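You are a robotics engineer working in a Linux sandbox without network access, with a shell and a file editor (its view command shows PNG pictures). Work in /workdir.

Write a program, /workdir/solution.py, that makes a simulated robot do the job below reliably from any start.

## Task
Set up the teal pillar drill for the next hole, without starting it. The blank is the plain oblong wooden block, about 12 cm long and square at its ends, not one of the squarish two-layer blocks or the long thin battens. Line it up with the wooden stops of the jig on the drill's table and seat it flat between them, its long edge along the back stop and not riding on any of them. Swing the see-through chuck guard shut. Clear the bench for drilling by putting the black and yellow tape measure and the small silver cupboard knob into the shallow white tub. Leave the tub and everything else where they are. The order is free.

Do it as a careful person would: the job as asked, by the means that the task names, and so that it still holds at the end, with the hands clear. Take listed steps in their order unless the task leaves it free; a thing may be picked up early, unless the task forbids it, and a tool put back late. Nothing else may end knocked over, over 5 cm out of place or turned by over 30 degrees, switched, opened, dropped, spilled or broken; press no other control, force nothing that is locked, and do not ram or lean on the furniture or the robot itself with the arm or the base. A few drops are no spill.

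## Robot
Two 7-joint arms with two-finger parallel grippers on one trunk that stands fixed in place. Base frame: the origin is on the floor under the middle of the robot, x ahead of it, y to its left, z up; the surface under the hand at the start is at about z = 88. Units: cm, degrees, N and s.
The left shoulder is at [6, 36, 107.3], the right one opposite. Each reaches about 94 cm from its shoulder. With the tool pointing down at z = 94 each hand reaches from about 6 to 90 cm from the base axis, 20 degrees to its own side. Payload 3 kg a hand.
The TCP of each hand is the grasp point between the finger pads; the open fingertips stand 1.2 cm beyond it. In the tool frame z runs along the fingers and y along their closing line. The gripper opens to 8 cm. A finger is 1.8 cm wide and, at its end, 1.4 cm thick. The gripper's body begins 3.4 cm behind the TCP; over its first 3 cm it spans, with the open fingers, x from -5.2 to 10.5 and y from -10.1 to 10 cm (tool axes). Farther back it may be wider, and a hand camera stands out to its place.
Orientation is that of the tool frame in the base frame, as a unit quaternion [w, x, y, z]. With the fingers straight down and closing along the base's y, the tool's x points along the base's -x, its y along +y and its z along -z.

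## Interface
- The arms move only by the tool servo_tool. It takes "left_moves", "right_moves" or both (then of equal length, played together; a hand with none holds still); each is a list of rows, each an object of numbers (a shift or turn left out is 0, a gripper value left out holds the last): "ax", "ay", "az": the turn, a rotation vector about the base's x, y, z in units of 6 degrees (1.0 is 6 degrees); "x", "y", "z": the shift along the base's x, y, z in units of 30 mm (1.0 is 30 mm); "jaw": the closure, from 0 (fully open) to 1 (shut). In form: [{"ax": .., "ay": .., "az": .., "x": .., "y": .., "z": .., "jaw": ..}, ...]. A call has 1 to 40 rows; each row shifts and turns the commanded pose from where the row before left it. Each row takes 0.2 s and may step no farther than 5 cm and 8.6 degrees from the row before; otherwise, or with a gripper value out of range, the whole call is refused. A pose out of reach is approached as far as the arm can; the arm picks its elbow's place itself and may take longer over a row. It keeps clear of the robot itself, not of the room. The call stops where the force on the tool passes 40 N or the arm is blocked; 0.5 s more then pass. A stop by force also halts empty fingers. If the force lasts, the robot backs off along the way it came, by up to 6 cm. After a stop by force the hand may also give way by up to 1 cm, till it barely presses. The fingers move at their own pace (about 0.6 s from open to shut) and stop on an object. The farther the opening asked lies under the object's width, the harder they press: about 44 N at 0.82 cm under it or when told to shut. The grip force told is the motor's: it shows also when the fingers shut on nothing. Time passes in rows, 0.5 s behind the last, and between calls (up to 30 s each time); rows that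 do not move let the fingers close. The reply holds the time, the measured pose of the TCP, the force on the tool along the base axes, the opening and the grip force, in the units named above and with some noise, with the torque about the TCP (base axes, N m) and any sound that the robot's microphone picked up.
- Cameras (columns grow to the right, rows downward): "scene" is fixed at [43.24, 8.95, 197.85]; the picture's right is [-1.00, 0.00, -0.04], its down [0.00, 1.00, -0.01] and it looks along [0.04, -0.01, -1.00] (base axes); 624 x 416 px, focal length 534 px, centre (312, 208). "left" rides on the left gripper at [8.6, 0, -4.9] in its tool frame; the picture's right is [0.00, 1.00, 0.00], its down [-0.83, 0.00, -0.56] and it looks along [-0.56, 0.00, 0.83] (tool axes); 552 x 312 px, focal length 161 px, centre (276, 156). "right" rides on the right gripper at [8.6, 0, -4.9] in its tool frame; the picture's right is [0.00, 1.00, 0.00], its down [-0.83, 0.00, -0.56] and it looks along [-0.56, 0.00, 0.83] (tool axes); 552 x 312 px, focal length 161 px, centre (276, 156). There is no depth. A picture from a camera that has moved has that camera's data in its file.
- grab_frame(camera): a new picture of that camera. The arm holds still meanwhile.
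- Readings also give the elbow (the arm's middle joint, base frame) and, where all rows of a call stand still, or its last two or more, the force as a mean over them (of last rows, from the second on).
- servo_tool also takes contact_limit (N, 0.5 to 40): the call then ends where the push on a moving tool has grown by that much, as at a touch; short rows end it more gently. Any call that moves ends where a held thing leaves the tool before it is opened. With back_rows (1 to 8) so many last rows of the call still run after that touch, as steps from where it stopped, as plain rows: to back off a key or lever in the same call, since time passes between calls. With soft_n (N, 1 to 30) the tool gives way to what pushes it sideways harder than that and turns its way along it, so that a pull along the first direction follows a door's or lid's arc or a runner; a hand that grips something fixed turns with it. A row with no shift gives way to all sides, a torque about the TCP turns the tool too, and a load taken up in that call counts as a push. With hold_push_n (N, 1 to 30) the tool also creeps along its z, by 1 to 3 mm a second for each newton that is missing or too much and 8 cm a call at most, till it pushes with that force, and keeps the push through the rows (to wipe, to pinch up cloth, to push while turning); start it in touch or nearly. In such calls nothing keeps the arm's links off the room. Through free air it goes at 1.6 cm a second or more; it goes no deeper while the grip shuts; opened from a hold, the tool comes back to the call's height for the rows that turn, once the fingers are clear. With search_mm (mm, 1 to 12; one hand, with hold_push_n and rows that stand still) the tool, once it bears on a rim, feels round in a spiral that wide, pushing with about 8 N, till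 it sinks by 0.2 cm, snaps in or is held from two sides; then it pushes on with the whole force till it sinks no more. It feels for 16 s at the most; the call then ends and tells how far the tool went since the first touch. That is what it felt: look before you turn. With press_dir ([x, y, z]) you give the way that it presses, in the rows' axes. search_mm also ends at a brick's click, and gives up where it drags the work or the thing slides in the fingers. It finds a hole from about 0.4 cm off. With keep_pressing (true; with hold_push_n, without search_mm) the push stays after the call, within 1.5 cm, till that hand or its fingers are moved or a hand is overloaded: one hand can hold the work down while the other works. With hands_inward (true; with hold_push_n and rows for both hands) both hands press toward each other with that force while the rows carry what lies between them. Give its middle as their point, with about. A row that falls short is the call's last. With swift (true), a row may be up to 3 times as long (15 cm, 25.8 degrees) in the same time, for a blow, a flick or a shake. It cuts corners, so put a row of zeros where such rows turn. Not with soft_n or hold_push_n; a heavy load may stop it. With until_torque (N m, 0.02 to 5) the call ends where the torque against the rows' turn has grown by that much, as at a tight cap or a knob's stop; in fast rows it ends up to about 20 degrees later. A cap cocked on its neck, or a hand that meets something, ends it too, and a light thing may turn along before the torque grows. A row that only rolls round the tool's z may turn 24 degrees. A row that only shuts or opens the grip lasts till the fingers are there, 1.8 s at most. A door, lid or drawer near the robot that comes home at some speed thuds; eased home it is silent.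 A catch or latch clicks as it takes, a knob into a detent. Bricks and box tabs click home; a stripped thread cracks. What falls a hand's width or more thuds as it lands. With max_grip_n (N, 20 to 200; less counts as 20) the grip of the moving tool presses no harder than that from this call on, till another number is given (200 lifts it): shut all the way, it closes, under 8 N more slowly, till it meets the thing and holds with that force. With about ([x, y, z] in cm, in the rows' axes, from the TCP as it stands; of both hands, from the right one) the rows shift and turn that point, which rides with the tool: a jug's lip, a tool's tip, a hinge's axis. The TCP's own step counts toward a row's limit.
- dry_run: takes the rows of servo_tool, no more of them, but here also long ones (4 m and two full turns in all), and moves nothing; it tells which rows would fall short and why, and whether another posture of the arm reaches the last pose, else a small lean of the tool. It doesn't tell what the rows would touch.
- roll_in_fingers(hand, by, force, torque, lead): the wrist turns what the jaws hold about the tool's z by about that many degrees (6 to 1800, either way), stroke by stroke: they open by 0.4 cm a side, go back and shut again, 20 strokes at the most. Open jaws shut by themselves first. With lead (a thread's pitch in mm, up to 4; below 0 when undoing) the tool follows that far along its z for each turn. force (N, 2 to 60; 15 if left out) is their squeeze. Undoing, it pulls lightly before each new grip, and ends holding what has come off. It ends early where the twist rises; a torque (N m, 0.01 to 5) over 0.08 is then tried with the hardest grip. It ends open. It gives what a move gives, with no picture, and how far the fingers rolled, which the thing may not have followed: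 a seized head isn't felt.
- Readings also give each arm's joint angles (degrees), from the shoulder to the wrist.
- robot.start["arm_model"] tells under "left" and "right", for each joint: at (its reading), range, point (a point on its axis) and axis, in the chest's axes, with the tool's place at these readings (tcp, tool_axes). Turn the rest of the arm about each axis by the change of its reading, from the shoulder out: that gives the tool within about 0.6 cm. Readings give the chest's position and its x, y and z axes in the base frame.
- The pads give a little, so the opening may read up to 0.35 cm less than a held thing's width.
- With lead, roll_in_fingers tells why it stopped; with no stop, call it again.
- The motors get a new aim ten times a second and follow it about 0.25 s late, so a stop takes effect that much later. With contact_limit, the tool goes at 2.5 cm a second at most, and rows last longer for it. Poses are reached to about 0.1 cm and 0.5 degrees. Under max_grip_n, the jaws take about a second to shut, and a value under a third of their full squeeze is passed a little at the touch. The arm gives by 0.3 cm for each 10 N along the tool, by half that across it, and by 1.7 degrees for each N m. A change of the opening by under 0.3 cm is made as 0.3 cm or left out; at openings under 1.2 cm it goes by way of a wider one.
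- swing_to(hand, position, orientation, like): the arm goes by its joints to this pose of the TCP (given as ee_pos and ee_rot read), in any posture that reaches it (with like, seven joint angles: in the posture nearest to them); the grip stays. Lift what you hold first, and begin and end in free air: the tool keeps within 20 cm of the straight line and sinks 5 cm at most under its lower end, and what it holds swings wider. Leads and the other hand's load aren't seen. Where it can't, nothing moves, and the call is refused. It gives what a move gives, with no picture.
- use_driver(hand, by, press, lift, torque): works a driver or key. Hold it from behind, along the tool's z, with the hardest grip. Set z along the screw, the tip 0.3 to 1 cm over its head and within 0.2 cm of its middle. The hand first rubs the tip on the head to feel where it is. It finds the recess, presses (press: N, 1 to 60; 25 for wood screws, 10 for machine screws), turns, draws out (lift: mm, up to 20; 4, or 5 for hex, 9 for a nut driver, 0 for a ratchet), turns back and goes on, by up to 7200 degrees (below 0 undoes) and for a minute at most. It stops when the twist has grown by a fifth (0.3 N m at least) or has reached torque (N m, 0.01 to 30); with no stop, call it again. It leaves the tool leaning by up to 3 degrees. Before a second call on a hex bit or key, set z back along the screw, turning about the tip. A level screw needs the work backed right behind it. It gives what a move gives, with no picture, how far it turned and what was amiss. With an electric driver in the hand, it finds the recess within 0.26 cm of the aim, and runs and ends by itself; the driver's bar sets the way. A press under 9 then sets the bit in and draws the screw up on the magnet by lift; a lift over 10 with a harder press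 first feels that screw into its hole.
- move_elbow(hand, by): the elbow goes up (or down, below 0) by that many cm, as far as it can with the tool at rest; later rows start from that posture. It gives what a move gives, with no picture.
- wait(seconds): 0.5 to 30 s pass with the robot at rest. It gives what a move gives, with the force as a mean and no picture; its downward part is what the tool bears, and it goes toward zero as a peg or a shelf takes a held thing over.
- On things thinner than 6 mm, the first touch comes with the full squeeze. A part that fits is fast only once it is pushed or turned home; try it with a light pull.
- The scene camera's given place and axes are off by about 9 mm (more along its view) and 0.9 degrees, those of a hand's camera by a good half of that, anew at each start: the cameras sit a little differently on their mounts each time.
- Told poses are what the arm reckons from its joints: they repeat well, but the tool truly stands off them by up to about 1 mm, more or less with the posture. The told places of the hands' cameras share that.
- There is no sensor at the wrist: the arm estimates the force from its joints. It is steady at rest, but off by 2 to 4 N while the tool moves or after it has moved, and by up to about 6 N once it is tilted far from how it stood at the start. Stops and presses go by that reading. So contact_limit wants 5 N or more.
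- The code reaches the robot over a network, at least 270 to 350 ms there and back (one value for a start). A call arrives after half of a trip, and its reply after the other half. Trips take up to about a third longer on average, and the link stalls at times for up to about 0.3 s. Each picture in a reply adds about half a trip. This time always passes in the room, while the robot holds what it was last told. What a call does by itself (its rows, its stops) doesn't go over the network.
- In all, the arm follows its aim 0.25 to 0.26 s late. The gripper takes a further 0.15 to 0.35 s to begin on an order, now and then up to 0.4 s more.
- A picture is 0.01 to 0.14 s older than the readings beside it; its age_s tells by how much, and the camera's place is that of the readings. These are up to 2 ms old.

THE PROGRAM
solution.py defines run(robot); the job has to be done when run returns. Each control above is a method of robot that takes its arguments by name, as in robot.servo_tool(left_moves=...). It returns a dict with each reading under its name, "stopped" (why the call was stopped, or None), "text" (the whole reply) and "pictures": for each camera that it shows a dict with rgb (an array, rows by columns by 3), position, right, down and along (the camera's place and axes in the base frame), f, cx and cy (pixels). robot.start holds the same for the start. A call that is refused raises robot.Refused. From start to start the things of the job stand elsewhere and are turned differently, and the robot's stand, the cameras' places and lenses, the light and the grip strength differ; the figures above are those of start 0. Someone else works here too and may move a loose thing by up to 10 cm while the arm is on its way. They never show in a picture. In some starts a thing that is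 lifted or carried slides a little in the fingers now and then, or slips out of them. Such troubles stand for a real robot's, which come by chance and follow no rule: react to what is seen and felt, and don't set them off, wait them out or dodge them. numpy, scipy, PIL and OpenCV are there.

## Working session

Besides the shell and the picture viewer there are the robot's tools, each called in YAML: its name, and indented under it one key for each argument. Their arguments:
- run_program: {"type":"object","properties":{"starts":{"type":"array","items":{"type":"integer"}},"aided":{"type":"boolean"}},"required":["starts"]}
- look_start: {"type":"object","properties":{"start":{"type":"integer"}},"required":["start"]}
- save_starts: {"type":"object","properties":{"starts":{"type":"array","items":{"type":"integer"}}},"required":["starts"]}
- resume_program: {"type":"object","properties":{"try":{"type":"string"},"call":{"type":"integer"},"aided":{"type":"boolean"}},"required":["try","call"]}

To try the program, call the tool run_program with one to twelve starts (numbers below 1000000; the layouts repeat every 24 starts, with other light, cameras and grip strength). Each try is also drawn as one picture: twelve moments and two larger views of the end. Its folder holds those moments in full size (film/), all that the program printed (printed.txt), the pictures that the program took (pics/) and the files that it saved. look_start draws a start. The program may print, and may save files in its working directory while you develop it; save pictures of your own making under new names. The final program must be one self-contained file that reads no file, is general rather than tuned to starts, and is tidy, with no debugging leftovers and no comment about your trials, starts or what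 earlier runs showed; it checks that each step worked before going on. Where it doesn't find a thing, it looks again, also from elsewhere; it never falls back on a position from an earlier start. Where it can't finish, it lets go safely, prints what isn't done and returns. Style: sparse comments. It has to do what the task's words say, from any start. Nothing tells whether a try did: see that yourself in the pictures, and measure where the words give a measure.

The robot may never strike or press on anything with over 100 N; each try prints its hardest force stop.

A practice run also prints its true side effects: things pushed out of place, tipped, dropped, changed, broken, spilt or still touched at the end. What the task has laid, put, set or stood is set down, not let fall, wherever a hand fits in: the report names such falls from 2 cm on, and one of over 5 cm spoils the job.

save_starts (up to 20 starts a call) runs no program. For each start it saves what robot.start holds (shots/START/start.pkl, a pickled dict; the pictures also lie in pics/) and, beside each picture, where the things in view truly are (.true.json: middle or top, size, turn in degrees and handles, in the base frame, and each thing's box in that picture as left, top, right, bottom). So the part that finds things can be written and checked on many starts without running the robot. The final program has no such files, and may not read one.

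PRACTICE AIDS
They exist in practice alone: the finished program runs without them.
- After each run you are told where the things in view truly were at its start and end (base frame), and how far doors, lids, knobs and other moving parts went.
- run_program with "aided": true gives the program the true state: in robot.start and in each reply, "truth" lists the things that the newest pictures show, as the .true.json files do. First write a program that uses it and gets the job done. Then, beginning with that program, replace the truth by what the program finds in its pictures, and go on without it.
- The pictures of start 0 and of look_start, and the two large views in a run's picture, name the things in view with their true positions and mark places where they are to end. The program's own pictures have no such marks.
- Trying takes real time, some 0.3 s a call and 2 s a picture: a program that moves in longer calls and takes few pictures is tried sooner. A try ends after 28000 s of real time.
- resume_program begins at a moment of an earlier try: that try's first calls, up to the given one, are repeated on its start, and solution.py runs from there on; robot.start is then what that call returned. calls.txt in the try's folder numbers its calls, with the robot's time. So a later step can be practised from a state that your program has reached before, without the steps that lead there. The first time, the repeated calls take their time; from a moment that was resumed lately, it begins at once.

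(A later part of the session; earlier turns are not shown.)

```bash
cd /workdir && cat src/5_job.py
```

```text
# ---------------------------------------------------------------- moving

class Mover:
    """Moves the two arms through the scene."""

    def __init__(self, robot):
        self.robot = robot
        self.arms = [Arm(side, robot.start) for side in ("right", "left")]
        self.scene = Scene()
        self.clicked = False

    def command(self, control, **arguments):
        """Run a control and tell why it stopped early, if it did. A load that is gone is a setback."""
        reply = getattr(self.robot, control)(**arguments)
        self.clicked |= "click" in reply["text"]
        for arm in self.arms:
            arm.read(reply)
        for arm in self.arms:
            if arm.load and (arm.opening < arm.grip.least or "left the tool" in (reply["stopped"] or "")):
                thing, arm.load = arm.held(), None
                self.scene.things[thing.name] = replace(thing, pose=self.scene.settle(thing, levelled(thing)[None])[0])
                self.scene.lost.add(thing.name)
                raise Setback(f"the {thing.name} slipped out of the fingers")
        return reply["stopped"]

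    def glide(self, arm, *targets, pace=1.5, **options):
        rows, pose = [], arm.pose
        for target in targets:
            move, spin = difference(pose, target)
            count = int(max(norm(move) / pace, norm(spin) / 5)) + 1
            rows += [dict(zip(("x", "y", "z", "ax", "ay", "az"), (np.r_[move / 3, spin / 6] / count).tolist()))] * count
            pose = target
        for i in range(0, len(rows), 40):
            stopped = self.command("servo_tool", **{f"{arm.side}_moves": rows[i:i + 40]}, **options)
            if stopped:
                return stopped

    def reach(self, arm, target, **options):
        """Glide where nothing should be in the way; go back if something is."""
        origin = arm.pose
        stopped = self.glide(arm, target, contact_limit=14, **options)
        if stopped or norm(difference(arm.pose, target)[0]) > 0.6:
            self.glide(arm, origin)
            raise Setback(f"the {arm.side} hand did not get through: {stopped or 'out of reach'}")

    def feel(self, arm, target, pace, limit):
        """Glide till the tool touches. The force reading drifts, so an early stop counts only if it comes again."""
        for _ in range(5):
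            before = arm.pose
            stopped = self.glide(arm, target, pace=pace, contact_limit=limit)
            if not stopped or norm(difference(arm.pose, target)[0]) < 0.6 or norm(difference(arm.pose, before)[0]) < 0.15:
                return

    def jaws(self, arm, opening):
        self.command("servo_tool", **{f"{arm.side}_moves": [{"jaw": 1 - opening / 8}] * 3}, max_grip_n=200)

    def other(self, arm):
        return self.arms[arm is self.arms[0]]

    def solids(self, arm, without=(), planning=False):
        """The scene and the rest of the robot; when planning, with the other arm at its rest."""
        other = self.other(arm)
        centres, radii = other.spheres((other.rest if planning else other.joints)[None], COARSE_HAND)
        return [*self.scene.solids([*without, *([arm.load.name] if arm.load else [])]),
                *(prism(np.eye(4), *box) for box in TRUNK_BOXES),
                prism(shift(*other.shoulder[:2]), -15, 15, -15, 15, 0, 120, 15),
                *(prism(shift(*centre), -r, r, -r, r, -r, r, r) for centre, r in zip(centres[0], radii + 3))]

    def risk(self, arm, poses):
        """A load should travel level, low and away from the bench's edge."""
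        if not arm.load:
            return np.zeros((len(poses), 1))
        load = inv(self.scene.drill) @ poses @ inv(arm.grip.pose)
        x, _, z = load[:, :3, 3].T
        height, inside = z - BENCH - arm.load.size[2] / 2, x - BENCH_EDGE
        return np.c_[0.08 * height, 0.35 * np.maximum(3 + 0.9 * height - inside, 0), np.maximum(5 - inside, 0), 3.5 * load[:, :2, 2]]

    def travel(self, arm, goal):
        route = Route(arm, goal, self.solids(arm))
        ways = []
        for _ in range(4):
            way = route.search()
            if way:
                ways.append(route.improve(way, lambda poses: self.risk(arm, poses)) if arm.load or len(way) > 2 else (way, 0))
                if len(way) == 2 or ways[-1][1] < 120:
                    break
        if not ways:
            arm.doubt += 2
            raise Setback(f"no clear way for the {arm.side} arm")
        arm.parked = False
        for corner in min(ways, key=lambda way: way[1])[0][1:]:
            count = int(np.degrees(abs(corner - arm.joints) * [1, 1, 1, 1, 0.7, 0.7, 0.4]).max() / 35) + 1
            for step in np.linspace(arm.joints, corner, count + 1)[1:]:
                pose = arm.forward(step[None])[0][0]
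                x, y, z, w = Rotation.from_matrix(pose[:3, :3]).as_quat().tolist()
                try:
                    stopped = self.command("swing_to", hand=arm.side, position=pose[:3, 3].tolist(),
                                           orientation=[w, x, y, z], like=np.degrees(step).tolist())
                except self.robot.Refused:
                    way = arm.forward(np.linspace(arm.joints, step, 6)[1:])[0]
                    stopped = self.glide(arm, *way, contact_limit=20) or norm(difference(arm.pose, pose)[0]) > 1 and "out of reach"
                if stopped:
                    arm.doubt += 2
                    raise Setback(f"the {arm.side} arm did not get through: {stopped}")

    def choose_rests(self):
        """Postures folded up beside the shoulders, away from the bench and from each other."""
        postures = np.radians([[angle, -30, 0, 115, 0, 95, 0] for angle in (-75, -60, -45, -30, -15, 0, 20)])
        for arm in self.arms:
            gaps = clearance(*arm.spheres(postures, hand_spheres(8)), self.scene.solids())
            arm.rest = postures[np.minimum(gaps, 10).argmax()]

    def park(self, arm):
        if not arm.parked:
            self.travel(arm, arm.rest)
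            arm.parked = True

    def begin(self, arm, option, opening=None):
        """Bring the arm to the first pose of a path."""
        self.park(self.other(arm))
        if opening is not None and abs(arm.opening - opening) > 0.3:
            self.jaws(arm, opening)
        self.travel(arm, option.first)

    def first(self, arm, options, opening, without=(), **settings):
        """The best of the options that the arm can follow, or None."""
        return next(arm.feasible(options, self.solids(arm, without, planning=True), hand_spheres(opening), **settings), None)

    def begin_best(self, options, stages, opening, arms=None, **settings):
        """Choose an arm and an option, and begin it; stages gives an arm's solids. Both are None if nothing can be followed."""
        found = [(arm, next(arm.feasible(options, stages(arm), hand_spheres(opening), **settings), None)) for arm in arms or self.arms]
        arm, option = min((pair for pair in found if pair[1]), default=(None, None),
                          key=lambda pair: pair[1].cost + pair[0].doubt + 2 * pair[0].parked)
        if option:
            self.begin(arm, option, opening)
        return arm, option

    def from_here(self, arm, options, opening, without=()):
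        """The best of the options that begin about where the hand is, or None."""
        gaps = [[norm(part) for part in difference(arm.pose, option.keys[0])] for option in options]
        options = [replace(option, cost=option.cost + move / 2 + spin / 5, keys=[arm.pose, *option.keys])
                   for option, (move, spin) in zip(options, gaps) if move < 3 and spin < 25]
        return self.first(arm, options, opening, without, posed=True, margin=0.1)


# ---------------------------------------------------------------- the job

SEARCH_SPOTS = [(-23, -5, 95), (-10, -30, 95), (-15, -50, 95), (-3, 0, 105), (-20, 22, 95), (10, -25, 95)]


class Job(Mover):
    def __init__(self, robot):
        super().__init__(robot)
        self.sight = Sight(robot, self.scene, self.arms)
        self.surveyed = False

    def inspect(self, point, arms=None):
        """Look at a point from close by, if an arm can."""
        options = viewpoints(self.scene, point, self.scene.solids())
        arm, option = self.begin_best(options, lambda arm: self.solids(arm, planning=True), 8, arms, steps=1, margin=2.5)
        if option:
            self.sight.look(arm.side, "scene")
        return bool(option)

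    def overview(self):
        for arm in self.arms:
            self.park(arm)
        self.sight.look("scene")

    def find_drill(self):
        """Look for the drill, drawing the hands back and tipping their cameras up between looks."""
        pictures = self.robot.start["pictures"]
        for _ in range(4):
            if self.sight.find_drill(pictures):
                return True
            pictures = {}
            for arm in self.arms:
                self.glide(arm, shift(-5, -6 * arm.mirror, 2) @ arm.pose @ turn(y=-10), contact_limit=10)
        return False

    def survey(self):
        """Measure the drill with each hand's camera."""
        views = self.sight.views
        self.overview()
        views = self.sight.views + views
        for arm in self.arms:
            if self.inspect(apply(self.scene.drill, [(-10, -4, TABLE)])[0], [arm]):
                views.insert(0, self.sight.views[0])
        self.sight.recalibrate(views)
        self.surveyed = True

    def search(self, name):
        """Look for a lost thing: where it was last, then all over the bench."""
        spots = [None, *apply(self.scene.drill, SEARCH_SPOTS)]
        if name in self.scene.things:
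            spots.insert(0, self.scene.things[name].middle + [0, 0, 3])
        for spot in spots:
            if name not in self.scene.lost:
                return
            self.overview() if spot is None else self.inspect(spot)
        if name in self.scene.lost:
            self.sight.convincing[name] *= 0.85
            raise Setback(f"the {name} was not found", 3)

    def deliveries(self, thing, grip):
        if thing.name == "blank":
            return insertions(self.scene, grip) if grip.inserts else []
        return tub_paths(self.scene, thing, grip, hand_spheres(grip.parted))

    def plan(self, name):
        """An arm, its pick, and the place to set the thing down if it has to be taken anew."""
        thing, takes, gives, plans = self.scene.things[name], [], [], []
        for arm, grip in product(self.arms, grips(thing)):
            deliveries = self.deliveries(thing, grip)
            give = self.first(arm, deliveries, grip.parted, [name], origin=arm.rest, haul=0.3)
            options = picks(thing, grip, ways_out(self.scene, thing))
            if give and name == "blank":
                take = self.first(arm, nearest(options, give.keys[0]), grip.opening, [name], origin=give.first, haul=2.5)
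            else:
                take = self.first(arm, options, grip.opening, [name], origin=arm.rest, haul=0.3)
            takes += [(take.cost + arm.doubt, arm, take)] if take else []
            gives += [(give.cost + arm.doubt, arm, grip, give)] if give else []
            if take and give and name != "blank":
                give = self.first(arm, nearest(deliveries, take.keys[-1]), grip.parted, [name], origin=take.last, haul=2.5)
            if take and give:
                plans.append((take.cost + give.cost + arm.doubt, arm, take, None))
        takes, gives = (sorted(items, key=lambda item: item[0]) for items in (takes, gives))
        if takes and (name == "blank" or all(plan[0] > 25 for plan in plans)):
            plans += [plan for _, *give in gives[:2] for plan in islice(self.relays(thing, takes[:6], *give), 6)]
        return min(plans, key=lambda plan: plan[0])[1:] if plans else None

    def relays(self, thing, takes, second, grip, give):
        """Plans that set the thing down where the second arm can take it with the grip that delivers it."""
        options = [replace(option, cost=cost + option.cost, detail=place) for cost, place in free_places(self.scene, thing)
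                   for option in picks(replace(thing, pose=place), grip) if option.cost == grip.cost]
        solids = self.solids(second, [thing.name], planning=True)
        retakes = second.feasible(nearest(options, give.keys[0]), solids, hand_spheres(grip.opening),
                                  origin=give.first, margin=1.0, haul=2.5)
        for retake in islice(retakes, 24):
            plans = []
            for cost, arm, take in takes:
                options = put_downs(thing, take.detail, [(0, retake.detail)])
                put = self.first(arm, options, take.detail.parted, [thing.name], origin=take.last, haul=2.0)
                plans += [(cost + put.cost + retake.cost + give.cost + second.doubt, arm, take, retake.detail)] if put else []
            if plans:
                yield min(plans, key=lambda plan: plan[0])

    def pick(self, arm, name, option):
        grip = option.detail
        self.begin(arm, option, grip.opening)
        retreat = arm.pose
        try:
            for back, cameras in ((9, [arm.side, "scene"]), (4.5, [arm.side])):
                self.sight.look(*cameras)
                thing = self.scene.things[name]
                options = [] if name in self.scene.lost else picks(thing, grip, ways_out(self.scene, thing))
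                options = [replace(option, keys=[option.keys[1] @ shift(z=-back), *option.keys[1:]]) for option in options]
                option = self.from_here(arm, options, grip.opening, [name])
                if not option:
                    raise Setback(f"the {name} is not where it was")
                _, near, grasp, *way_out = option.keys
                self.glide(arm, near, contact_limit=14)
                self.reach(arm, grasp @ shift(z=4.5 - back))
            self.jaws(arm, 0)
            if not grip.least < arm.opening < grip.width + 0.6:
                self.jaws(arm, grip.opening)
                self.scene.lost.add(name)
                raise Setback(f"the {name} is not properly between the fingers")
        except Setback:
            self.glide(arm, retreat, contact_limit=14)
            raise
        arm.load, arm.grip = self.scene.things.pop(name), grip
        self.glide(arm, *way_out, pace=1.0)

    def release(self, arm, away, opening=None):
        self.scene.things[arm.load.name], arm.load = arm.held(), None
        self.jaws(arm, opening or arm.grip.parted)
        self.glide(arm, away, pace=1.0)
        self.sight.look(arm.side)

    def put(self, arm, paths):
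        """Set the load down by one of the paths, which are made anew after each look."""
        for _ in range(4):
            option = self.first(arm, nearest(paths(), arm.pose), arm.grip.parted, haul=2.5)
            if not option:
                break
            self.begin(arm, option)
            self.sight.look(arm.side, "scene")
            option = self.from_here(arm, paths(), arm.grip.parted)
            if option:
                _, above, down, away = option.keys
                self.glide(arm, above, shift(z=3) @ down, contact_limit=7, pace=1.0)
                self.feel(arm, shift(z=-0.4 if option.detail == 0 else 0) @ down, pace=0.25, limit=6)
                rise = arm.pose[2, 3] - down[2, 3]
                if rise < 3.6:
                    return self.release(arm, shift(z=max(rise, 0)) @ away)
                self.glide(arm, above)
        raise Setback(f"no way to set the {arm.load.name} down")

    def insert(self, arm):
        """Seat the held blank in the jig, steering by the hand's camera."""
        option = self.first(arm, insertions(self.scene, arm.grip), arm.grip.parted, haul=2.0)
        if not option:
            raise Setback("no way into the jig with this grip")
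        way = option.detail

        def tool(blank):
            return self.scene.drill @ blank @ arm.grip.pose

        def measure(*ahead):
            arm.grip = replace(arm.grip, pose=self.sight.blank_in_hand(arm))
            path = Option(0, [arm.pose, *map(tool, ahead)])
            if ahead and not self.first(arm, [path], arm.grip.parted, posed=True, margin=0.05):
                raise Setback("the blank has shifted too far in the fingers")
            return inv(self.scene.drill) @ arm.pose @ inv(arm.grip.pose)

        self.begin(arm, option)
        way_out, stations = [], [way.lookout(), way.hover(), way.end()]
        try:
            for i in range(2):
                way_out.insert(0, arm.pose)
                measure(*stations[i:])
                self.reach(arm, tool(stations[i]))
            way_out.insert(0, arm.pose)
            for x, y in ((0, 0), (0, 0), (0, 0.25), (0.25, 0), (-0.25, 0), (0, -0.25)):
                measure(way.end())
                self.glide(arm, tool(shift(x, y, -0.25) @ way.hover()), pace=0.3, contact_limit=10)
                self.feel(arm, tool(shift(x, y, -0.1) @ way.end()), pace=0.2, limit=7)
                if apply(inv(way.end()) @ measure(), [(-6, 0, 0), (6, 0, 0)])[:, 2].max() < 0.55:
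                    if not way.askew:
                        self.glide(arm, shift(*self.scene.drill[:3, 0] * 0.3) @ arm.pose, pace=0.1, contact_limit=5)
                    self.release(arm, tool(way.exit()), 8 if way.askew else None)
                    self.glide(arm, way_out[-1], contact_limit=14)
                    return
                self.glide(arm, shift(z=way_out[0][2, 3] - arm.pose[2, 3]) @ arm.pose, pace=0.5)
            raise Setback("the blank does not go into the jig")
        except Setback:
            if not arm.load:
                self.jaws(arm, arm.grip.parted)
                way_out = [tool(way.exit()) @ inv(tool(way.end())) @ arm.pose]
            self.glide(arm, *way_out, contact_limit=14)
            raise

    def nudge(self):
        """Push a blank that rides on the stops towards its seat; tells whether there was a way to."""
        def stages(arm):
            return [self.solids(arm, planning=True)] * 3 + [self.solids(arm, ["blank"], planning=True)] * 2

        arm, option = self.begin_best(nudges(self.scene), stages, 0, steps=2)
        if option:
            away, before, after = option.keys
            self.reach(arm, before, pace=1.0)
            self.feel(arm, shift(*0.75 * option.detail) @ after, pace=0.15, limit=7)
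            self.scene.lost.add("blank")
            self.glide(arm, before, away)
            self.search("blank")
        return bool(option)

    def drag(self):
        """Draw the blank nearer under the fingertips; tells whether there was a way to."""
        arm, option = self.begin_best(drags(self.scene), lambda arm: self.solids(arm, ["blank"], planning=True), 0)
        if option:
            _, down, end, _ = option.keys
            self.feel(arm, shift(z=-0.5) @ down, pace=0.3, limit=6)
            self.glide(arm, end @ inv(down) @ arm.pose, pace=0.4, hold_push_n=8, press_dir=[0, 0, -1])
            self.scene.lost.add("blank")
            self.glide(arm, shift(z=4) @ arm.pose)
        return bool(option)

    def move(self, name, arm, take, place):
        self.pick(arm, name, take)
        if place is not None:
            self.put(arm, lambda: put_downs(arm.load, arm.grip, [(0, place)]))
        elif name == "blank":
            self.insert(arm)
        else:
            self.put(arm, lambda: self.deliveries(arm.load, arm.grip))

    def swing_guard(self):
        def stages(arm):
            solids = self.solids(arm, ["guard"], planning=True)
            return [solids + [prism(guard_frame(self.scene.drill, angle), *box) for box in GUARD_BOXES] for angle in angles]

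        for end in [0] + [angle for angle in (25, 45, 60) if angle < self.scene.guard - 12]:
            options, angles = guard_pushes(self.scene, end)
            arm, option = self.begin_best(options, stages, 0, steps=1)
            if option:
                break
        else:
            raise Setback("the guard is out of reach")
        *arc, last, _ = option.keys
        self.clicked = False
        self.glide(arm, *arc, shift(*self.scene.drill[:3, 0] * -0.7) @ last, contact_limit=12, pace=0.8)
        if end == 0 and norm(difference(arm.pose, last)[0]) < 2.5:
            self.press_home(arm)
        if norm(difference(arm.pose, last)[0]) < 2.5:
            self.scene.guard = end
        self.glide(arm, arm.pose @ shift(z=-5))
        self.sight.look(arm.side, "scene")

    def press_home(self, arm):
        """Ease the guard on, a little harder after each stop, till its catch clicks."""
        limit = 12
        for _ in range(10):
            if self.clicked or limit > 32:
                return
            if self.glide(arm, shift(*self.scene.drill[:3, 0] * 0.3) @ arm.pose, contact_limit=limit, pace=0.08):
                limit += 10

    def undone(self):
        steps = {"blank": self.scene.seated(), "guard": self.scene.guard < 4,
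                 "knob": self.scene.in_tub("knob"), "tape": self.scene.in_tub("tape")}
        return [name for name, done in steps.items() if not done]

    def attempt(self, step):
        if step == "guard":
            return self.swing_guard()
        for name in [step] + ["tub"] * (step != "blank"):
            self.search(name)
        for _ in range(5):
            if step != "blank" or self.scene.seated() or not self.nudge():
                break
        if step in self.undone():
            plan = self.plan(step)
            if plan:
                self.move(step, *plan)
            elif step != "blank" or not self.drag():
                raise Setback(f"no way was found to move the {step}", 3)

    def free_hands(self):
        for arm in self.arms:
            if arm.load:
                self.put(arm, lambda: put_downs(arm.load, arm.grip, free_places(self.scene, arm.held())[:60]))

    def let_go(self):
        """Lower whatever is still held till it touches, open the hand and draw both arms back."""
        for arm in self.arms:
            if arm.load:
                self.feel(arm, shift(z=BENCH - arm.held().middle[2]) @ arm.pose, pace=0.5, limit=7)
                self.release(arm, arm.pose @ shift(z=-6))
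        self.overview()

    def carefully(self, action, *arguments):
        """Run an action; after a setback, look around. Gives the effort that it used up."""
        try:
            action(*arguments)
            return 1
        except (Setback, self.robot.Refused) as setback:
            print("Setback:", setback.args[0])
            self.sight.look(*[arm.side for arm in self.arms if not arm.parked], "scene")
            return getattr(setback, "effort", 1)

    def work(self):
        if not self.find_drill():
            return print("Not done: the whole job, as the drill was not found")
        self.choose_rests()
        for _ in range(3):
            if not self.surveyed:
                self.carefully(self.survey)
        for name in SIZES:
            self.carefully(self.search, name)
        efforts = dict.fromkeys(("blank", "knob", "tape", "guard"), 0)
        for _ in range(3):
            while steps := [step for step in self.undone() if efforts[step] < 12]:
                step = min((step for step in steps if step != "guard" or "blank" not in steps), key=lambda step: efforts[step] // 4)
                if any(arm.load for arm in self.arms):
                    efforts[step] += self.carefully(self.free_hands) / 2
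                else:
                    efforts[step] += self.carefully(self.attempt, step)
            self.carefully(self.let_go)
            if not self.undone() and all(arm.parked for arm in self.arms):
                break
        print("Not done: " + ", ".join(self.undone()) if self.undone() else "The drill is set up.")


def run(robot):
    Job(robot).work()
```

```bash
cd /workdir && cat src/3_paths.py
```

```text
# ---------------------------------------------------------------- tool paths

@dataclass(eq=False)
class Grip:
    """The tool's pose in a thing's frame, the width between the pads and the least that still holds it."""
    cost: float
    pose: np.ndarray
    width: float
    least: float
    inserts: bool = False

    @property
    def opening(self):
        return min(8.0, 1.9 * self.width)

    @property
    def parted(self):
        return min(8.0, self.width + 1.3)


def grips(thing):
    length, width, height = thing.size
    if thing.name == "knob":
        return [Grip((tilt / 20) ** 2, shift(z=0.1 + abs(tilt) / 130) @ aim(0, tilt), width, 0.7)
                for tilt in (0, 15, -15, 30, -25, 42, 50)]
    if thing.name == "tape":
        across = [Grip(abs(tilt) / 25, aim(0, tilt) @ shift(z=min(0, 2.0 - height / 2)), width, width - 1.2)
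                  for tilt in (0, 20, -20, 40, -35, 55) if height > 4 or abs(tilt) < 30]
        return across + [Grip(12, shift(z=0.7) @ aim(90, tilt), length, 6.0) for tilt in (20, -20, 40, 55) if height > 4]
    by_the_end = [Grip(cost, shift(-back, 0, 1.0) @ aim(0, tilt), width, 3.9, True)
                  for cost, back, tilt in ((0, 4.3, 59), (0.3, 4.6, 56), (0.5, 4.0, 62), (1.0, 4.8, 62), (1.5, 4.9, 52))]
    others = (0, 0), (0, 20), (0, -20), (3, 0), (-3, 0), (3, 30), (-3, -25), (4, 45), (3, 48), (-4, -38), (4.4, 70)
    return by_the_end + [Grip(abs(tilt) / 30 + abs(back) / 4, shift(-back, 0, 0.6 + abs(tilt) / 90) @ aim(0, tilt), width, 3.9)
                         for back, tilt in others]


def alike_turns(thing):
    return [turn(z=yaw) for yaw in range(0, 360, 20 if thing.name == "knob" else 180)]


def ways_out(scene, thing):
    """Pairs of shifts that lift a thing clear, each with a cost. On the jig it has to stay under the bit."""
    if scene.near_jig(thing):
        rise = STOP_TOP + 1.2 + thing.size[2] / 2 - thing.middle[2]
        ways = [(0, [(0, 0, rise), (-5, v, rise)]) for v in (-4, 0, 4)]
    else:
        ways = [(0, [(0, 0, 2), (0, 0, 4.5)])]
        ways += [(3, [(u / 3, v / 3, 1.5), (u, v, 4.5)]) for u, v in ((-4, 0), (-3, -4), (-3, 4), (-8, 0))]
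    ways = [(cost, np.array([shift(*scene.drill[:3, :3] @ step) for step in steps])) for cost, steps in ways]
    body, solids = thing.spheres(), scene.solids([thing.name])[1:]
    return [(cost, steps) for cost, steps in ways if not cost or clearance(apply(steps @ thing.pose, body[:, :3]), body[:, 3], solids).min() > 0.5]


def picks(thing, grip, ways=((0, [shift(z=4.5)]),)):
    """Ways to take a thing. It may be met askew, as the closing jaws turn it."""
    hand, (length, width, _), x = hand_spheres(grip.opening), thing.size, grip.pose[0, 3]
    body, holds = replace(thing, pose=np.eye(4)).solids(), [(0, grip.pose)]
    for skew in (10, -10, 20, -20, 30, -30, 38, -38) if thing.name != "knob" else ():
        hold = shift(x) @ turn(z=skew) @ shift(-x) @ grip.pose
        on_sides = abs(x) + width / 2 * np.tan(np.radians(abs(skew))) < length / 2 - 0.25
        if on_sides and clearance(apply(hold, hand[:, :3]), hand[:, 3], body) > 0.05:
            holds.append((abs(skew) / (6 if thing.name == "tape" else 2), hold))
    rolls = (0, 90, 180, 270) if abs(thing.pose[2, 0]) > 0.7 else (0,)
    options, level = [], levelled(thing)
    for roll, alike, (extra, hold) in product(rolls, alike_turns(thing), holds):
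        hold = turn(x=roll) @ alike @ hold
        approach = [thing.pose @ hold @ shift(z=-9), thing.pose @ hold]
        options += [Option(grip.cost + extra + cost, [*approach, *(steps @ level @ hold)], grip) for cost, steps in ways]
    return options


def nearest(options, pose):
    """The options, with a cost for how far their paths begin from a pose."""
    starts = np.array([option.keys[0] for option in options]).reshape(-1, 4, 4)
    turns = np.degrees(np.arccos(np.clip(((starts[:, :3, :3] * pose[:3, :3]).sum(axis=(1, 2)) - 1) / 2, -1, 1)))
    costs = norm(starts[:, :3, 3] - pose[:3, 3], axis=1) / 15 + turns / 45
    return [replace(option, cost=option.cost + cost) for option, cost in zip(options, costs)]


def put_path(tool, rise):
    return [shift(z=rise) @ tool, tool, tool @ shift(z=-7)]


def put_downs(thing, grip, places):
    return [Option(cost, put_path(place @ alike @ grip.pose, 4), 0.0) for cost, place in places for alike in alike_turns(thing)]


def free_places(scene, thing):
    """Poses on the bench with room all round, each with a cost."""
    solids, body = scene.solids([thing.name])[1:], thing.spheres()
    yaws = [0] if thing.name == "knob" else range(0, 180, 20)
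    poses = np.array([scene.drill @ shift(x, y, BENCH + thing.size[2] / 2) @ turn(z=yaw)
                      for x, y, yaw in product((-28, -24, -20, -14, -7, 0), range(-42, 34, 4), yaws)])
    points = apply(poses, body[:, :3])
    room = clearance(points, body[:, 3], solids)
    inside = apply(inv(scene.drill), points)[..., 0].min(axis=1) - BENCH_EDGE
    costs = norm(poses[:, :3, 3] - thing.middle, axis=1) / 25 + 4 / np.maximum(room, 0.1) + 12 / np.maximum(inside, 0.1)
    return [(costs[i], poses[i]) for i in np.argsort(costs) if min(room[i], inside[i]) > 2]


def tub_paths(scene, thing, grip, hand):
    """Ways to stand a thing in the tub, as low as the hand can go, leaving room for the other."""
    tub, body = scene.things["tub"], thing.spheres()
    solids = scene.solids([thing.name])[1:]
    spread = {"knob": (3.4, 2.8, 2.0), "tape": (1.6, 2.2, 0.8, 0, 2.8)}[thing.name]
    options = []
    for yaw in range(0, 360, 20):
        places = [(rank * 0.6, shift(*tub.middle[:2], TUB_FLOOR + thing.size[2] / 2) @ turn(z=yaw + side) @ shift(y=out) @ turn(z=-side))
                  for rank, out in enumerate(spread) for side in range(0, 360 if out else 1, 45)]
        poses = np.array([pose for _, pose in places])
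        room, walls = (clearance(apply(poses, body[:, :3]), body[:, 3], group) for group in (solids, tub.solids()))
        drops = np.r_[np.arange(0, 1.5, 0.15), np.arange(1.5, 3.6, 0.5)]
        points = apply(poses @ grip.pose, hand[:, :3]) + (drops[:, None] * [0, 0, 1])[:, None, None]
        fits = clearance(points, hand[:, 3], solids) > 0.3
        costs = [cost for cost, _ in places] + 2 / np.maximum(room, 0.3) + 8 * np.maximum(0.6 - room, 0)
        for cost, pose, gap, fit in zip(costs, poses, walls, fits.T):
            if gap > 0.6 and fit.any():
                drop = drops[fit.argmax()]
                options.append(Option(cost + 3 * drop + 25 * (drop > 1.6), put_path(shift(z=drop) @ pose @ grip.pose, 8.5 - drop), drop))
    return options


@dataclass
class Insertion:
    """The blank's poses in the drill's frame: from the side it comes, leaning to the front by roll.

    An arm that can't reach so far lays it askew, its near end on the front stop, to be nudged in.
    """
    side: int
    front: float
    roll: float
    askew: float

    def blank(self, x=0.0, y=0.0, z=0.0):
        half, angle = SIZES["blank"][1] / 2, np.radians(self.roll)
        x += half * (np.cos(angle) - np.sin(angle) - 1) + (STOP_TOP - TABLE) / 2 * np.tan(angle)
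        z += TABLE + half * (np.cos(angle) + np.sin(angle))
        place = shift(-0.2 - 6 * np.sin(np.radians(self.askew)), -0.2 * self.side) @ turn(z=self.side * self.askew) if self.askew else np.eye(4)
        return place @ shift(x, self.side * y, z) @ turn(y=-self.roll) @ turn(z=-90 * self.side)

    def entry(self):
        return self.blank(-self.front - 3, 13, 3.2)

    def lookout(self):
        return self.blank(-self.front, 9, 2.4)

    def hover(self):
        return self.blank(z=1.7)

    def end(self):
        return self.blank(z=STOP_TOP - TABLE if self.askew else 0)

    def exit(self):
        return shift(0, 5 * self.side, 3) @ self.end()


def insertions(scene, grip):
    options = []
    for side, front, roll, askew in product((-1, 1), (6, 3, 0), (0, 4, 8, 12), (0, 4, 6, 8, 9.5, 11, 13, 16, 20)):
        way = Insertion(side, front, roll, askew)
        keys = [scene.drill @ pose @ grip.pose for pose in (way.entry(), way.lookout(), way.hover(), way.end(), way.exit(), way.entry())]
        cost = grip.cost + (side > 0) + (6 - front) / 3 + (30 + askew if askew else roll / 1.5)
        options.append(Option(cost, keys, way))
    return options


def fingertips(azimuth, tilt, spin):
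    """The shut tool, with the foremost corner of its fingertips at x = 0."""
    tool = aim(azimuth, tilt, spin)
    return shift(-abs(tool[0, :3]) @ [0.9, 1.4, 1.2]) @ tool


def nudges(scene):
    """Fingertip paths that push the blank off the stop it rides on most; their detail is the direction of the push."""
    blank, half = scene.things["blank"], np.array(SIZES["blank"])[[1, 0, 2]] / 2
    pose = inv(scene.drill) @ blank.pose
    pose = pose @ turn(z=-90 * np.sign(pose[1, 0]))
    if not scene.near_jig(blank) or abs(heading(pose)) > 30 or abs(pose[0, 3]) > 3.4 or abs(pose[1, 3]) > 4:
        return []
    faces = []
    for way in (0, 90, 180, 270):
        inward, along = turn(z=way)[:3, :2].T
        corners = apply(pose, [half * (end * along - inward - [0, 0, 1]) for end in (-1, 1)])
        beyond = -corners @ inward - abs(inward[:2]) @ POCKET
        faces.append(((beyond.mean() if way % 180 else beyond.max()) + 0.25 * corners[:, 2].mean(), way, inward, along, beyond))
    _, way, inward, along, beyond = max(faces, key=lambda face: face[0])
    best = 0 if way % 180 else np.average([-1, 1], weights=np.maximum(beyond, 0) + 0.1)
    options = []
    for part in (0,) if way % 180 else (-0.88, -0.6, -0.25, 0, 0.25, 0.6, 0.88):
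        start, end = apply(np.array([pose, np.eye(4)]), [half * (part * along - inward)])[:, 0]
        travel = (end - start) @ inward
        end = start + travel * inward + np.clip((end - start) @ along, -0.4 * abs(travel), 0.4 * abs(travel)) * along
        for azimuth, tilt, spin in product(range(-80, 81, 20), (35, 45, 55, 62, 68, 75), (0, 90, 180, 270)):
            tool = turn(z=way) @ fingertips(azimuth, tilt, spin)
            for height in (104.7, 105.4, 106.1) if abs(part - best) < 0.9 else ():
                before, after = (scene.drill @ shift(*(point - gap * inward)[:2], height) @ tool for point, gap in ((start, 1.2), (end, 0.5)))
                cost = 8 * abs(part - best) + abs(azimuth) / 60 + height - 104.7
                options.append(Option(cost, [before @ shift(z=-5), before, after], scene.drill[:3, :3] @ inward))
    return options


def drags(scene):
    """Fingertip paths that press on the blank and draw it out of a place where it can't be gripped."""
    blank, solids = scene.things["blank"], scene.solids(["blank"])[1:]
    body, options = blank.spheres(), []
    for x, way in product((-4.5, 4.5), range(120, 271, 30)):
        spot, pull = apply(blank.pose, [(x, 0, blank.size[2] / 2)])[0], scene.drill[:3, :3] @ turn(z=way)[:3, 0] * 7
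        points = apply(blank.pose, body[:, :3]) + np.array([0.4, 0.7, 1])[:, None, None] * pull
        room = clearance(points, body[:, 3], solids).min()
        if room > 0.5 and apply(inv(scene.drill), points)[..., 0].min() > BENCH_EDGE + 4:
            for azimuth, tilt, spin in product(range(-80, 81, 16), (20, 35, 50, 62), (0, 180)):
                tool = aim(heading(scene.drill) + azimuth, tilt, spin)
                down = shift(*spot - tool[:3, :3] @ (np.sign(-tool[2, :3]) * [0.9, 0, 1.2])) @ tool
                keys = [shift(*offset) @ down for offset in ((0, 0, 4), (0, 0, 0), pull, pull + [0, 0, 4])]
                options.append(Option(abs(way - 195) / 30 + tilt / 30 + (blank.middle - spot) @ pull / 15 + 2 / room, keys))
    return options


def guard_pushes(scene, end):
    """Fingertip paths that swing the guard to the end angle, and the guard's angle at each key."""
    angles = np.linspace(scene.guard, end, int(np.ceil((scene.guard - end) / 12)) + 1)
    frames = np.array([guard_frame(scene.drill, angle) for angle in angles])
    pane, knob = shift(-0.3, -8.5, 119.5), shift(-3.7, -12.5, 118.0)
    options = []
    for first, last, tilt, spin in product((-30, 0, 25, 50, 75, 100), (-60, -30, 0, 30, 60, 80), (50, 65, 80), (0, 90, 180, 270)):
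        tips = np.array([fingertips(lean, tilt, spin) for lean in np.linspace(first, last, len(angles))])
        cost = (abs(first) + 2 * abs(last)) / 60 + abs(first - last - (scene.guard - end) / 2) / 60
        for spot in (pane, knob):
            keys = frames @ spot @ tips
            keys = [shift(*(-3 * frames[0, :3, 0])) @ keys[0] @ shift(z=-3), *keys, keys[-1] @ shift(z=-5)]
            options.append(Option(cost + (spot is knob), keys))
    return options, [angles[0], *angles, angles[-1]]


def viewpoints(scene, point, solids):
    """Tool poses from which the hand's camera has a free line of sight to a point."""
    options = []
    for azimuth, tilt, spin, extra in product(range(-90, 91, 30), (10, 25, 40, 55), (0, 180), (0, 8)):
        tool = shift(*point) @ turn(z=heading(scene.drill)) @ aim(azimuth, tilt, spin) @ shift(z=-26 - extra) @ inv(CAMERA)
        sight = np.linspace(point, (tool @ CAMERA)[:3, 3], 30)[5:]
        if clearance(sight, 0.0, solids) > 1.0:
            options.append(Option(abs(azimuth) / 90 + extra / 8 + max(tilt - 35, 0) / 10, [tool, tool]))
    return options
```

```bash
cd /workdir && cat src/1_model.py
```

```text
"""Set up the pillar drill: seat the blank, shut the guard, put tape and knob into the tub.

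Poses are 4x4 matrices in the base frame, in cm and degrees. The drill's frame has its origin
on the floor under the middle of the jig, x towards the column and y to the left.
"""
from dataclasses import dataclass, replace
from functools import cache
from itertools import islice, product
from types import SimpleNamespace

import cv2
import numpy as np
from numpy.linalg import inv, norm
from scipy.linalg import block_diag
from scipy.ndimage import map_coordinates
from scipy.spatial import ConvexHull
from scipy.spatial.transform import Rotation

BENCH, BENCH_EDGE = 88.0, -33.0
TABLE, STOP_TOP, STOP_WIDTH = 102.0, 103.15, 1.2
POCKET = (2.4, 6.2)
HINGE = (-7.3, 7.5)
TUB_FLOOR, TUB_INSIDE, TUB_RIM = 88.4, 6.5, 7.5
SIZES = {"blank": (12.0, 4.4, 4.4), "tape": (7.0, 3.2, 6.7), "knob": (3.4, 3.4, 2.7), "tub": (15.4, 15.4, 5.6)}


class Setback(Exception):
    """A step did not work out; the job goes on from a fresh look. Effort counts towards giving the step up."""

    def __init__(self, reason, effort=1):
        super().__init__(reason)
        self.effort = effort


# ---------------------------------------------------------------- poses

def shift(x=0.0, y=0.0, z=0.0):
    pose = np.eye(4)
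    pose[:3, 3] = x, y, z
    return pose


def turn(x=0.0, y=0.0, z=0.0):
    pose = np.eye(4)
    pose[:3, :3] = Rotation.from_rotvec([x, y, z], degrees=True).as_matrix()
    return pose


def aim(azimuth, tilt, spin=0):
    """Tool leaning from straight down towards an azimuth; with no spin its camera is on top."""
    return turn(z=azimuth) @ turn(y=-tilt) @ turn(x=180) @ turn(z=spin)


def apply(pose, points):
    return np.asarray(points, float) @ np.swapaxes(pose[..., :3, :3], -1, -2) + pose[..., None, :3, 3]


def heading(pose):
    return np.degrees(np.arctan2(pose[1, 0], pose[0, 0]))


def difference(a, b):
    """Shift and rotation vector, along the base axes, that take pose a to pose b."""
    return b[:3, 3] - a[:3, 3], Rotation.from_matrix(b[:3, :3] @ a[:3, :3].T).as_rotvec(degrees=True)


def subdivide(paths, steps):
    """Straight legs through the key poses of each path, with so many poses to a leg."""
    paths = np.asarray(paths)
    a, b = paths[:, :-1].reshape(-1, 4, 4), paths[:, 1:].reshape(-1, 4, 4)
    spin = Rotation.from_matrix(b[:, :3, :3] @ a[:, :3, :3].transpose(0, 2, 1)).as_rotvec()
    dense = np.zeros((len(a), steps, 4, 4))
    for i, part in enumerate(np.arange(1, steps + 1) / steps):
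        dense[:, i] = a + part * (b - a)
        dense[:, i, :3, :3] = Rotation.from_rotvec(part * spin).as_matrix() @ a[:, :3, :3]
    return np.concatenate([paths[:, :1], dense.reshape(len(paths), -1, 4, 4)], axis=1)


# ---------------------------------------------------------------- solids

def prism(frame, x0, x1, y0, y1, z0, z1, rounding=0.0, wall=0.0):
    """An upright box in a level frame, with rounded sides or hollow if asked."""
    middle = apply(frame, [[(x0 + x1) / 2, (y0 + y1) / 2, (z0 + z1) / 2]])[0]
    yaw = np.radians(heading(frame))
    return [*middle, np.cos(yaw), np.sin(yaw), (x1 - x0) / 2, (y1 - y0) / 2, (z1 - z0) / 2, rounding, wall]


def sphere_gaps(points, radii, solids):
    px, py, pz = np.moveaxis(points, -1, 0).astype(np.float32)
    least = np.full(px.shape, 99, np.float32)
    for x, y, z, cos, sin, hx, hy, hz, rounding, wall in np.asarray(solids, np.float32):
        dx, dy = px - x, py - y
        a, b = abs(dx * cos + dy * sin) - (hx - rounding), abs(dy * cos - dx * sin) - (hy - rounding)
        side = np.sqrt(np.maximum(a, 0) ** 2 + np.maximum(b, 0) ** 2) + np.minimum(np.maximum(a, b), 0) - rounding
        if wall:
            side = abs(side + wall / 2) - wall / 2
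        up = abs(pz - z) - hz
        gap = np.sqrt(np.maximum(side, 0) ** 2 + np.maximum(up, 0) ** 2) + np.minimum(np.maximum(side, up), 0)
        np.minimum(least, gap, out=least)
    return least - radii


def clearance(points, radii, solids):
    """Least distance from the solids of each set of spheres."""
    return sphere_gaps(points, radii, solids).min(axis=-1)


DRILL_BOXES = {
    "base": (-14.0, 25.5, -12.8, 12.8, BENCH, 91.7),
    "table": (-12.0, 12.7, -11.0, 11.0, 99.5, TABLE),
    "column": (12.7, 20.0, -3.6, 3.6, BENCH, 127.0),
    "bit": (-0.4, 0.4, -0.4, 0.4, 110.0, 117.5),
    "chuck": (-1.9, 1.9, -1.9, 1.9, 117.5, 127.0, 1.9),
    "head": (-7.0, 21.0, -6.5, 6.5, 126.6, 139.0),
    "motor": (21.0, 33.0, -6.0, 6.0, 123.0, 139.0),
    "cover": (-7.8, 33.0, -9.5, 9.5, 138.0, 146.0),
    "switches": (-10.0, -7.0, -5.0, 5.0, 129.0, 137.5),
    "bracket": (-8.2, -2.5, 6.0, 8.6, 125.8, 131.0),
    "dial": (4.0, 8.0, 6.5, 9.0, 131.5, 135.5),
    "lever hub": (0.5, 5.5, -10.0, -6.5, 129.5, 134.5),
    "lever": (-3.5, 3.5, -13.0, -8.5, 134.0, 145.0),
    "lever ball": (-6.5, -1.5, -15.8, -10.8, 144.0, 150.0),
}
BENCH_BOX = (BENCH_EDGE, 33.0, -200.0, 70.0, 0.0, BENCH)
NEIGHBOUR_BOXES = [
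    (33.0, 60.0, -200.0, 200.0, 0.0, 250.0),    # wall
    (-20.0, 33.0, 38.0, 48.0, BENCH, 104.0),    # air clamp: hose and valve
    (-16.0, 33.0, 45.0, 70.0, BENCH, 126.0),    # air clamp: ram
    (-32.0, -20.0, 44.0, 70.0, BENCH, 94.0),    # layered blocks
    (-2.0, 26.0, -60.0, -43.5, BENCH, 94.0),    # brush
    (-2.0, 33.0, -75.0, -60.0, BENCH, 101.0),   # sander: hose
    (-16.0, 33.0, -120.0, -68.0, BENCH, 107.0),  # sander: table
    (-3.0, 33.0, -120.0, -68.0, BENCH, 128.0),  # sander: disc
]
TRUNK_BOXES = [(-25.0, -15.0, -5.0, 5.0, 0.0, 250.0, 5.0), (-26.0, 15.0, -50.0, 50.0, 0.0, 78.0)]
GUARD_BOXES = [
    (0.2, 0.7, -14.7, 0.6, 113.0, 126.0),       # pane
    (-0.5, 0.8, -14.7, 0.6, 123.8, 126.0),      # bar
    (0.0, 7.6, -14.7, -14.0, 113.0, 125.2),     # wing
    (-3.2, 0.0, -14.0, -11.0, 116.5, 119.5),    # knob
]


def stop_boxes():
    x, y = POCKET
    far_x, far_y = x + STOP_WIDTH, y + STOP_WIDTH
    return [(*box, TABLE, STOP_TOP) for box in
            ((-far_x, -x, -far_y, far_y), (x, far_x, -far_y, far_y), (-x, x, -far_y, -y), (-x, x, y, far_y))]


def guard_frame(drill, angle):
    return drill @ shift(*HINGE) @ turn(z=-angle)


@dataclass
class Thing:
    name: str
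    pose: np.ndarray
    size: tuple

    @property
    def middle(self):
        return self.pose[:3, 3]

    def corners(self):
        return np.array(list(product((-0.5, 0.5), repeat=3))) * self.size

    def solids(self):
        level = shift(*self.middle) @ turn(z=heading(self.pose))
        x, y, z = apply(inv(level) @ self.pose, self.corners()).max(axis=0)
        if self.name == "tub":
            return [prism(level, -x, x, -y, y, *span, x, x - inside) for span, inside in (((-z, 0.6), TUB_INSIDE), ((0, z), 6.9))]
        return [prism(level, -x, x, -y, y, -z, z, x if self.name == "knob" else 0.0)]

    def spheres(self):
        """Rows of x, y, z and radius that fill the thing, in its own frame."""
        radius = min(self.size) / 2
        core = product(*(np.linspace(radius - s / 2, s / 2 - radius, int(np.ceil(s / radius / 2))) for s in self.size))
        rows = [(*point, radius) for point in core]
        if self.name == "blank":
            rows += [(x, y, z, 0.3) for x in np.linspace(-5.7, 5.7, 6) for y in (-1.9, 1.9) for z in (-1.9, 1.9)]
        return np.array(rows)


def levelled(thing):
    """The thing's pose with its nearest face down."""
    if abs(thing.pose[2, 0]) > 0.7 and thing.name == "blank":
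        return shift(*thing.middle) @ turn(z=heading(thing.pose @ turn(z=90))) @ turn(y=90)
    return shift(*thing.middle) @ turn(z=heading(thing.pose))


CAMERA = shift(8.6, 0, -4.9) @ turn(y=-34)
COARSE_HAND = np.array([(0, 0, -1.5, 5.5), (0, -6.5, -7.5, 5.5), (0, 6.5, -7.5, 5.5), (8.5, 0, -7, 3.5),
                        (0, 0, -13, 6), (0, 0, -23, 6)])


def hand_spheres(opening):
    """Rows of x, y, z and radius for fingers, gripper, camera and wrist, in the tool frame."""
    rows = []
    for side in (-1, 1):
        y = side * opening / 2
        rows += [(x, y + side * out, 0.85, 0.4) for x in (-0.55, 0.55) for out in (0.4, 1.0)]
        rows += [(0, y + side * 0.8, -0.4, 0.9), (0, y + side * 1.7, -2.3, 1.1)]
        rows += [(side * 1.35, y, -3.9, 0.5) for y in np.linspace(-9.7, 9.7, 11)]
        rows += [(-4.9, side * 1.3, z, 0.35) for z in (-4.9, -7.6)]
        rows += [(0, side * 7.0, -12.6, 2.8), (0, side * 7.5, -10.5, 1.9)]
    rows += [(0, y, z, 2.15) for y in np.linspace(-8.2, 8.2, 7) for z in (-5.6, -8.0)]
    rows += [(-3.4, 0, -6.3, 1.8), (9.4, 0, -6.6, 2.3), (6.3, 0, -7.8, 1.6), (3.8, 0, -8.7, 1.6),
             (0, 0, -13.5, 4.9), (0, 0, -18.5, 4.9), (0, 0, -24.5, 5.0)]
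    return np.array(rows)


class Scene:
    """What is known of the bench: the drill's frame, the guard's angle, the loose things and which are lost."""

    def __init__(self):
        self.drill, self.guard, self.things, self.lost = None, 90.0, {}, set(SIZES)

    def fixtures(self):
        return [prism(self.drill, *box) for box in (BENCH_BOX, *DRILL_BOXES.values(), *stop_boxes(), *NEIGHBOUR_BOXES)]

    def solids(self, without=()):
        solids = self.fixtures() + [solid for name, thing in self.things.items() if name not in without for solid in thing.solids()]
        if "guard" not in without:
            solids += [prism(guard_frame(self.drill, self.guard), *box) for box in GUARD_BOXES]
        return solids

    def shift_to(self, drill):
        """Correct the drill's place, and with it all that was seen beside it."""
        for thing in self.things.values():
            thing.pose = drill @ inv(self.drill) @ thing.pose
        self.drill = drill

    def over_tub(self, points):
        middle = self.things["tub"].middle if "tub" in self.things else np.full(3, np.inf)
        return norm((points - middle)[..., :2], axis=-1) < TUB_INSIDE

    def settle(self, thing, poses):
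        """The poses, let down onto the bench, the drill's base, its table or the stops."""
        feet = np.array(list(product(np.linspace(-0.5, 0.5, 7), (-0.5, 0, 0.5), (-0.5, 0.5)))) * thing.size
        if thing.name != "blank":
            feet = np.array([[0, 0, -thing.size[2] / 2]])
        u, v, z = np.moveaxis(apply(inv(self.drill) @ poses, feet), -1, 0)
        ground = np.full(z.shape, BENCH)

        def over(box, u, v):
            x0, x1, y0, y1 = np.add(box[:4], [0.25, -0.25] * 2)
            return (x0 < u) & (u < x1) & (y0 < v) & (v < y1)

        if thing.name != "tub":
            balanced = over(DRILL_BOXES["table"], u.mean(axis=1), v.mean(axis=1))[:, None]
            for box in (DRILL_BOXES["base"], DRILL_BOXES["table"], *stop_boxes()):
                ground[over(box, u, v) & (balanced | (box[5] < TABLE))] = box[5]
            ground[self.over_tub(poses[:, :3, 3])] = TUB_FLOOR
        ground[u.mean(axis=1) < BENCH_EDGE] = 0
        poses = poses.copy()
        poses[:, 2, 3] += (ground - z).max(axis=1)
        return poses

    def in_tub(self, name):
        return name in self.things and name not in self.lost and self.over_tub(self.things[name].middle)

    def near_jig(self, thing):
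        return norm(thing.middle - apply(self.drill, [(0, 0, STOP_TOP)])) < 8

    def seated(self):
        if "blank" not in self.things or "blank" in self.lost:
            return False
        blank = self.things["blank"]
        reach = abs(apply(inv(self.drill) @ blank.pose, blank.corners())).max(axis=0)
        return (reach < [POCKET[0] + 0.25, POCKET[1] + 0.25, TABLE + SIZES["blank"][2] + 0.45]).all()
```

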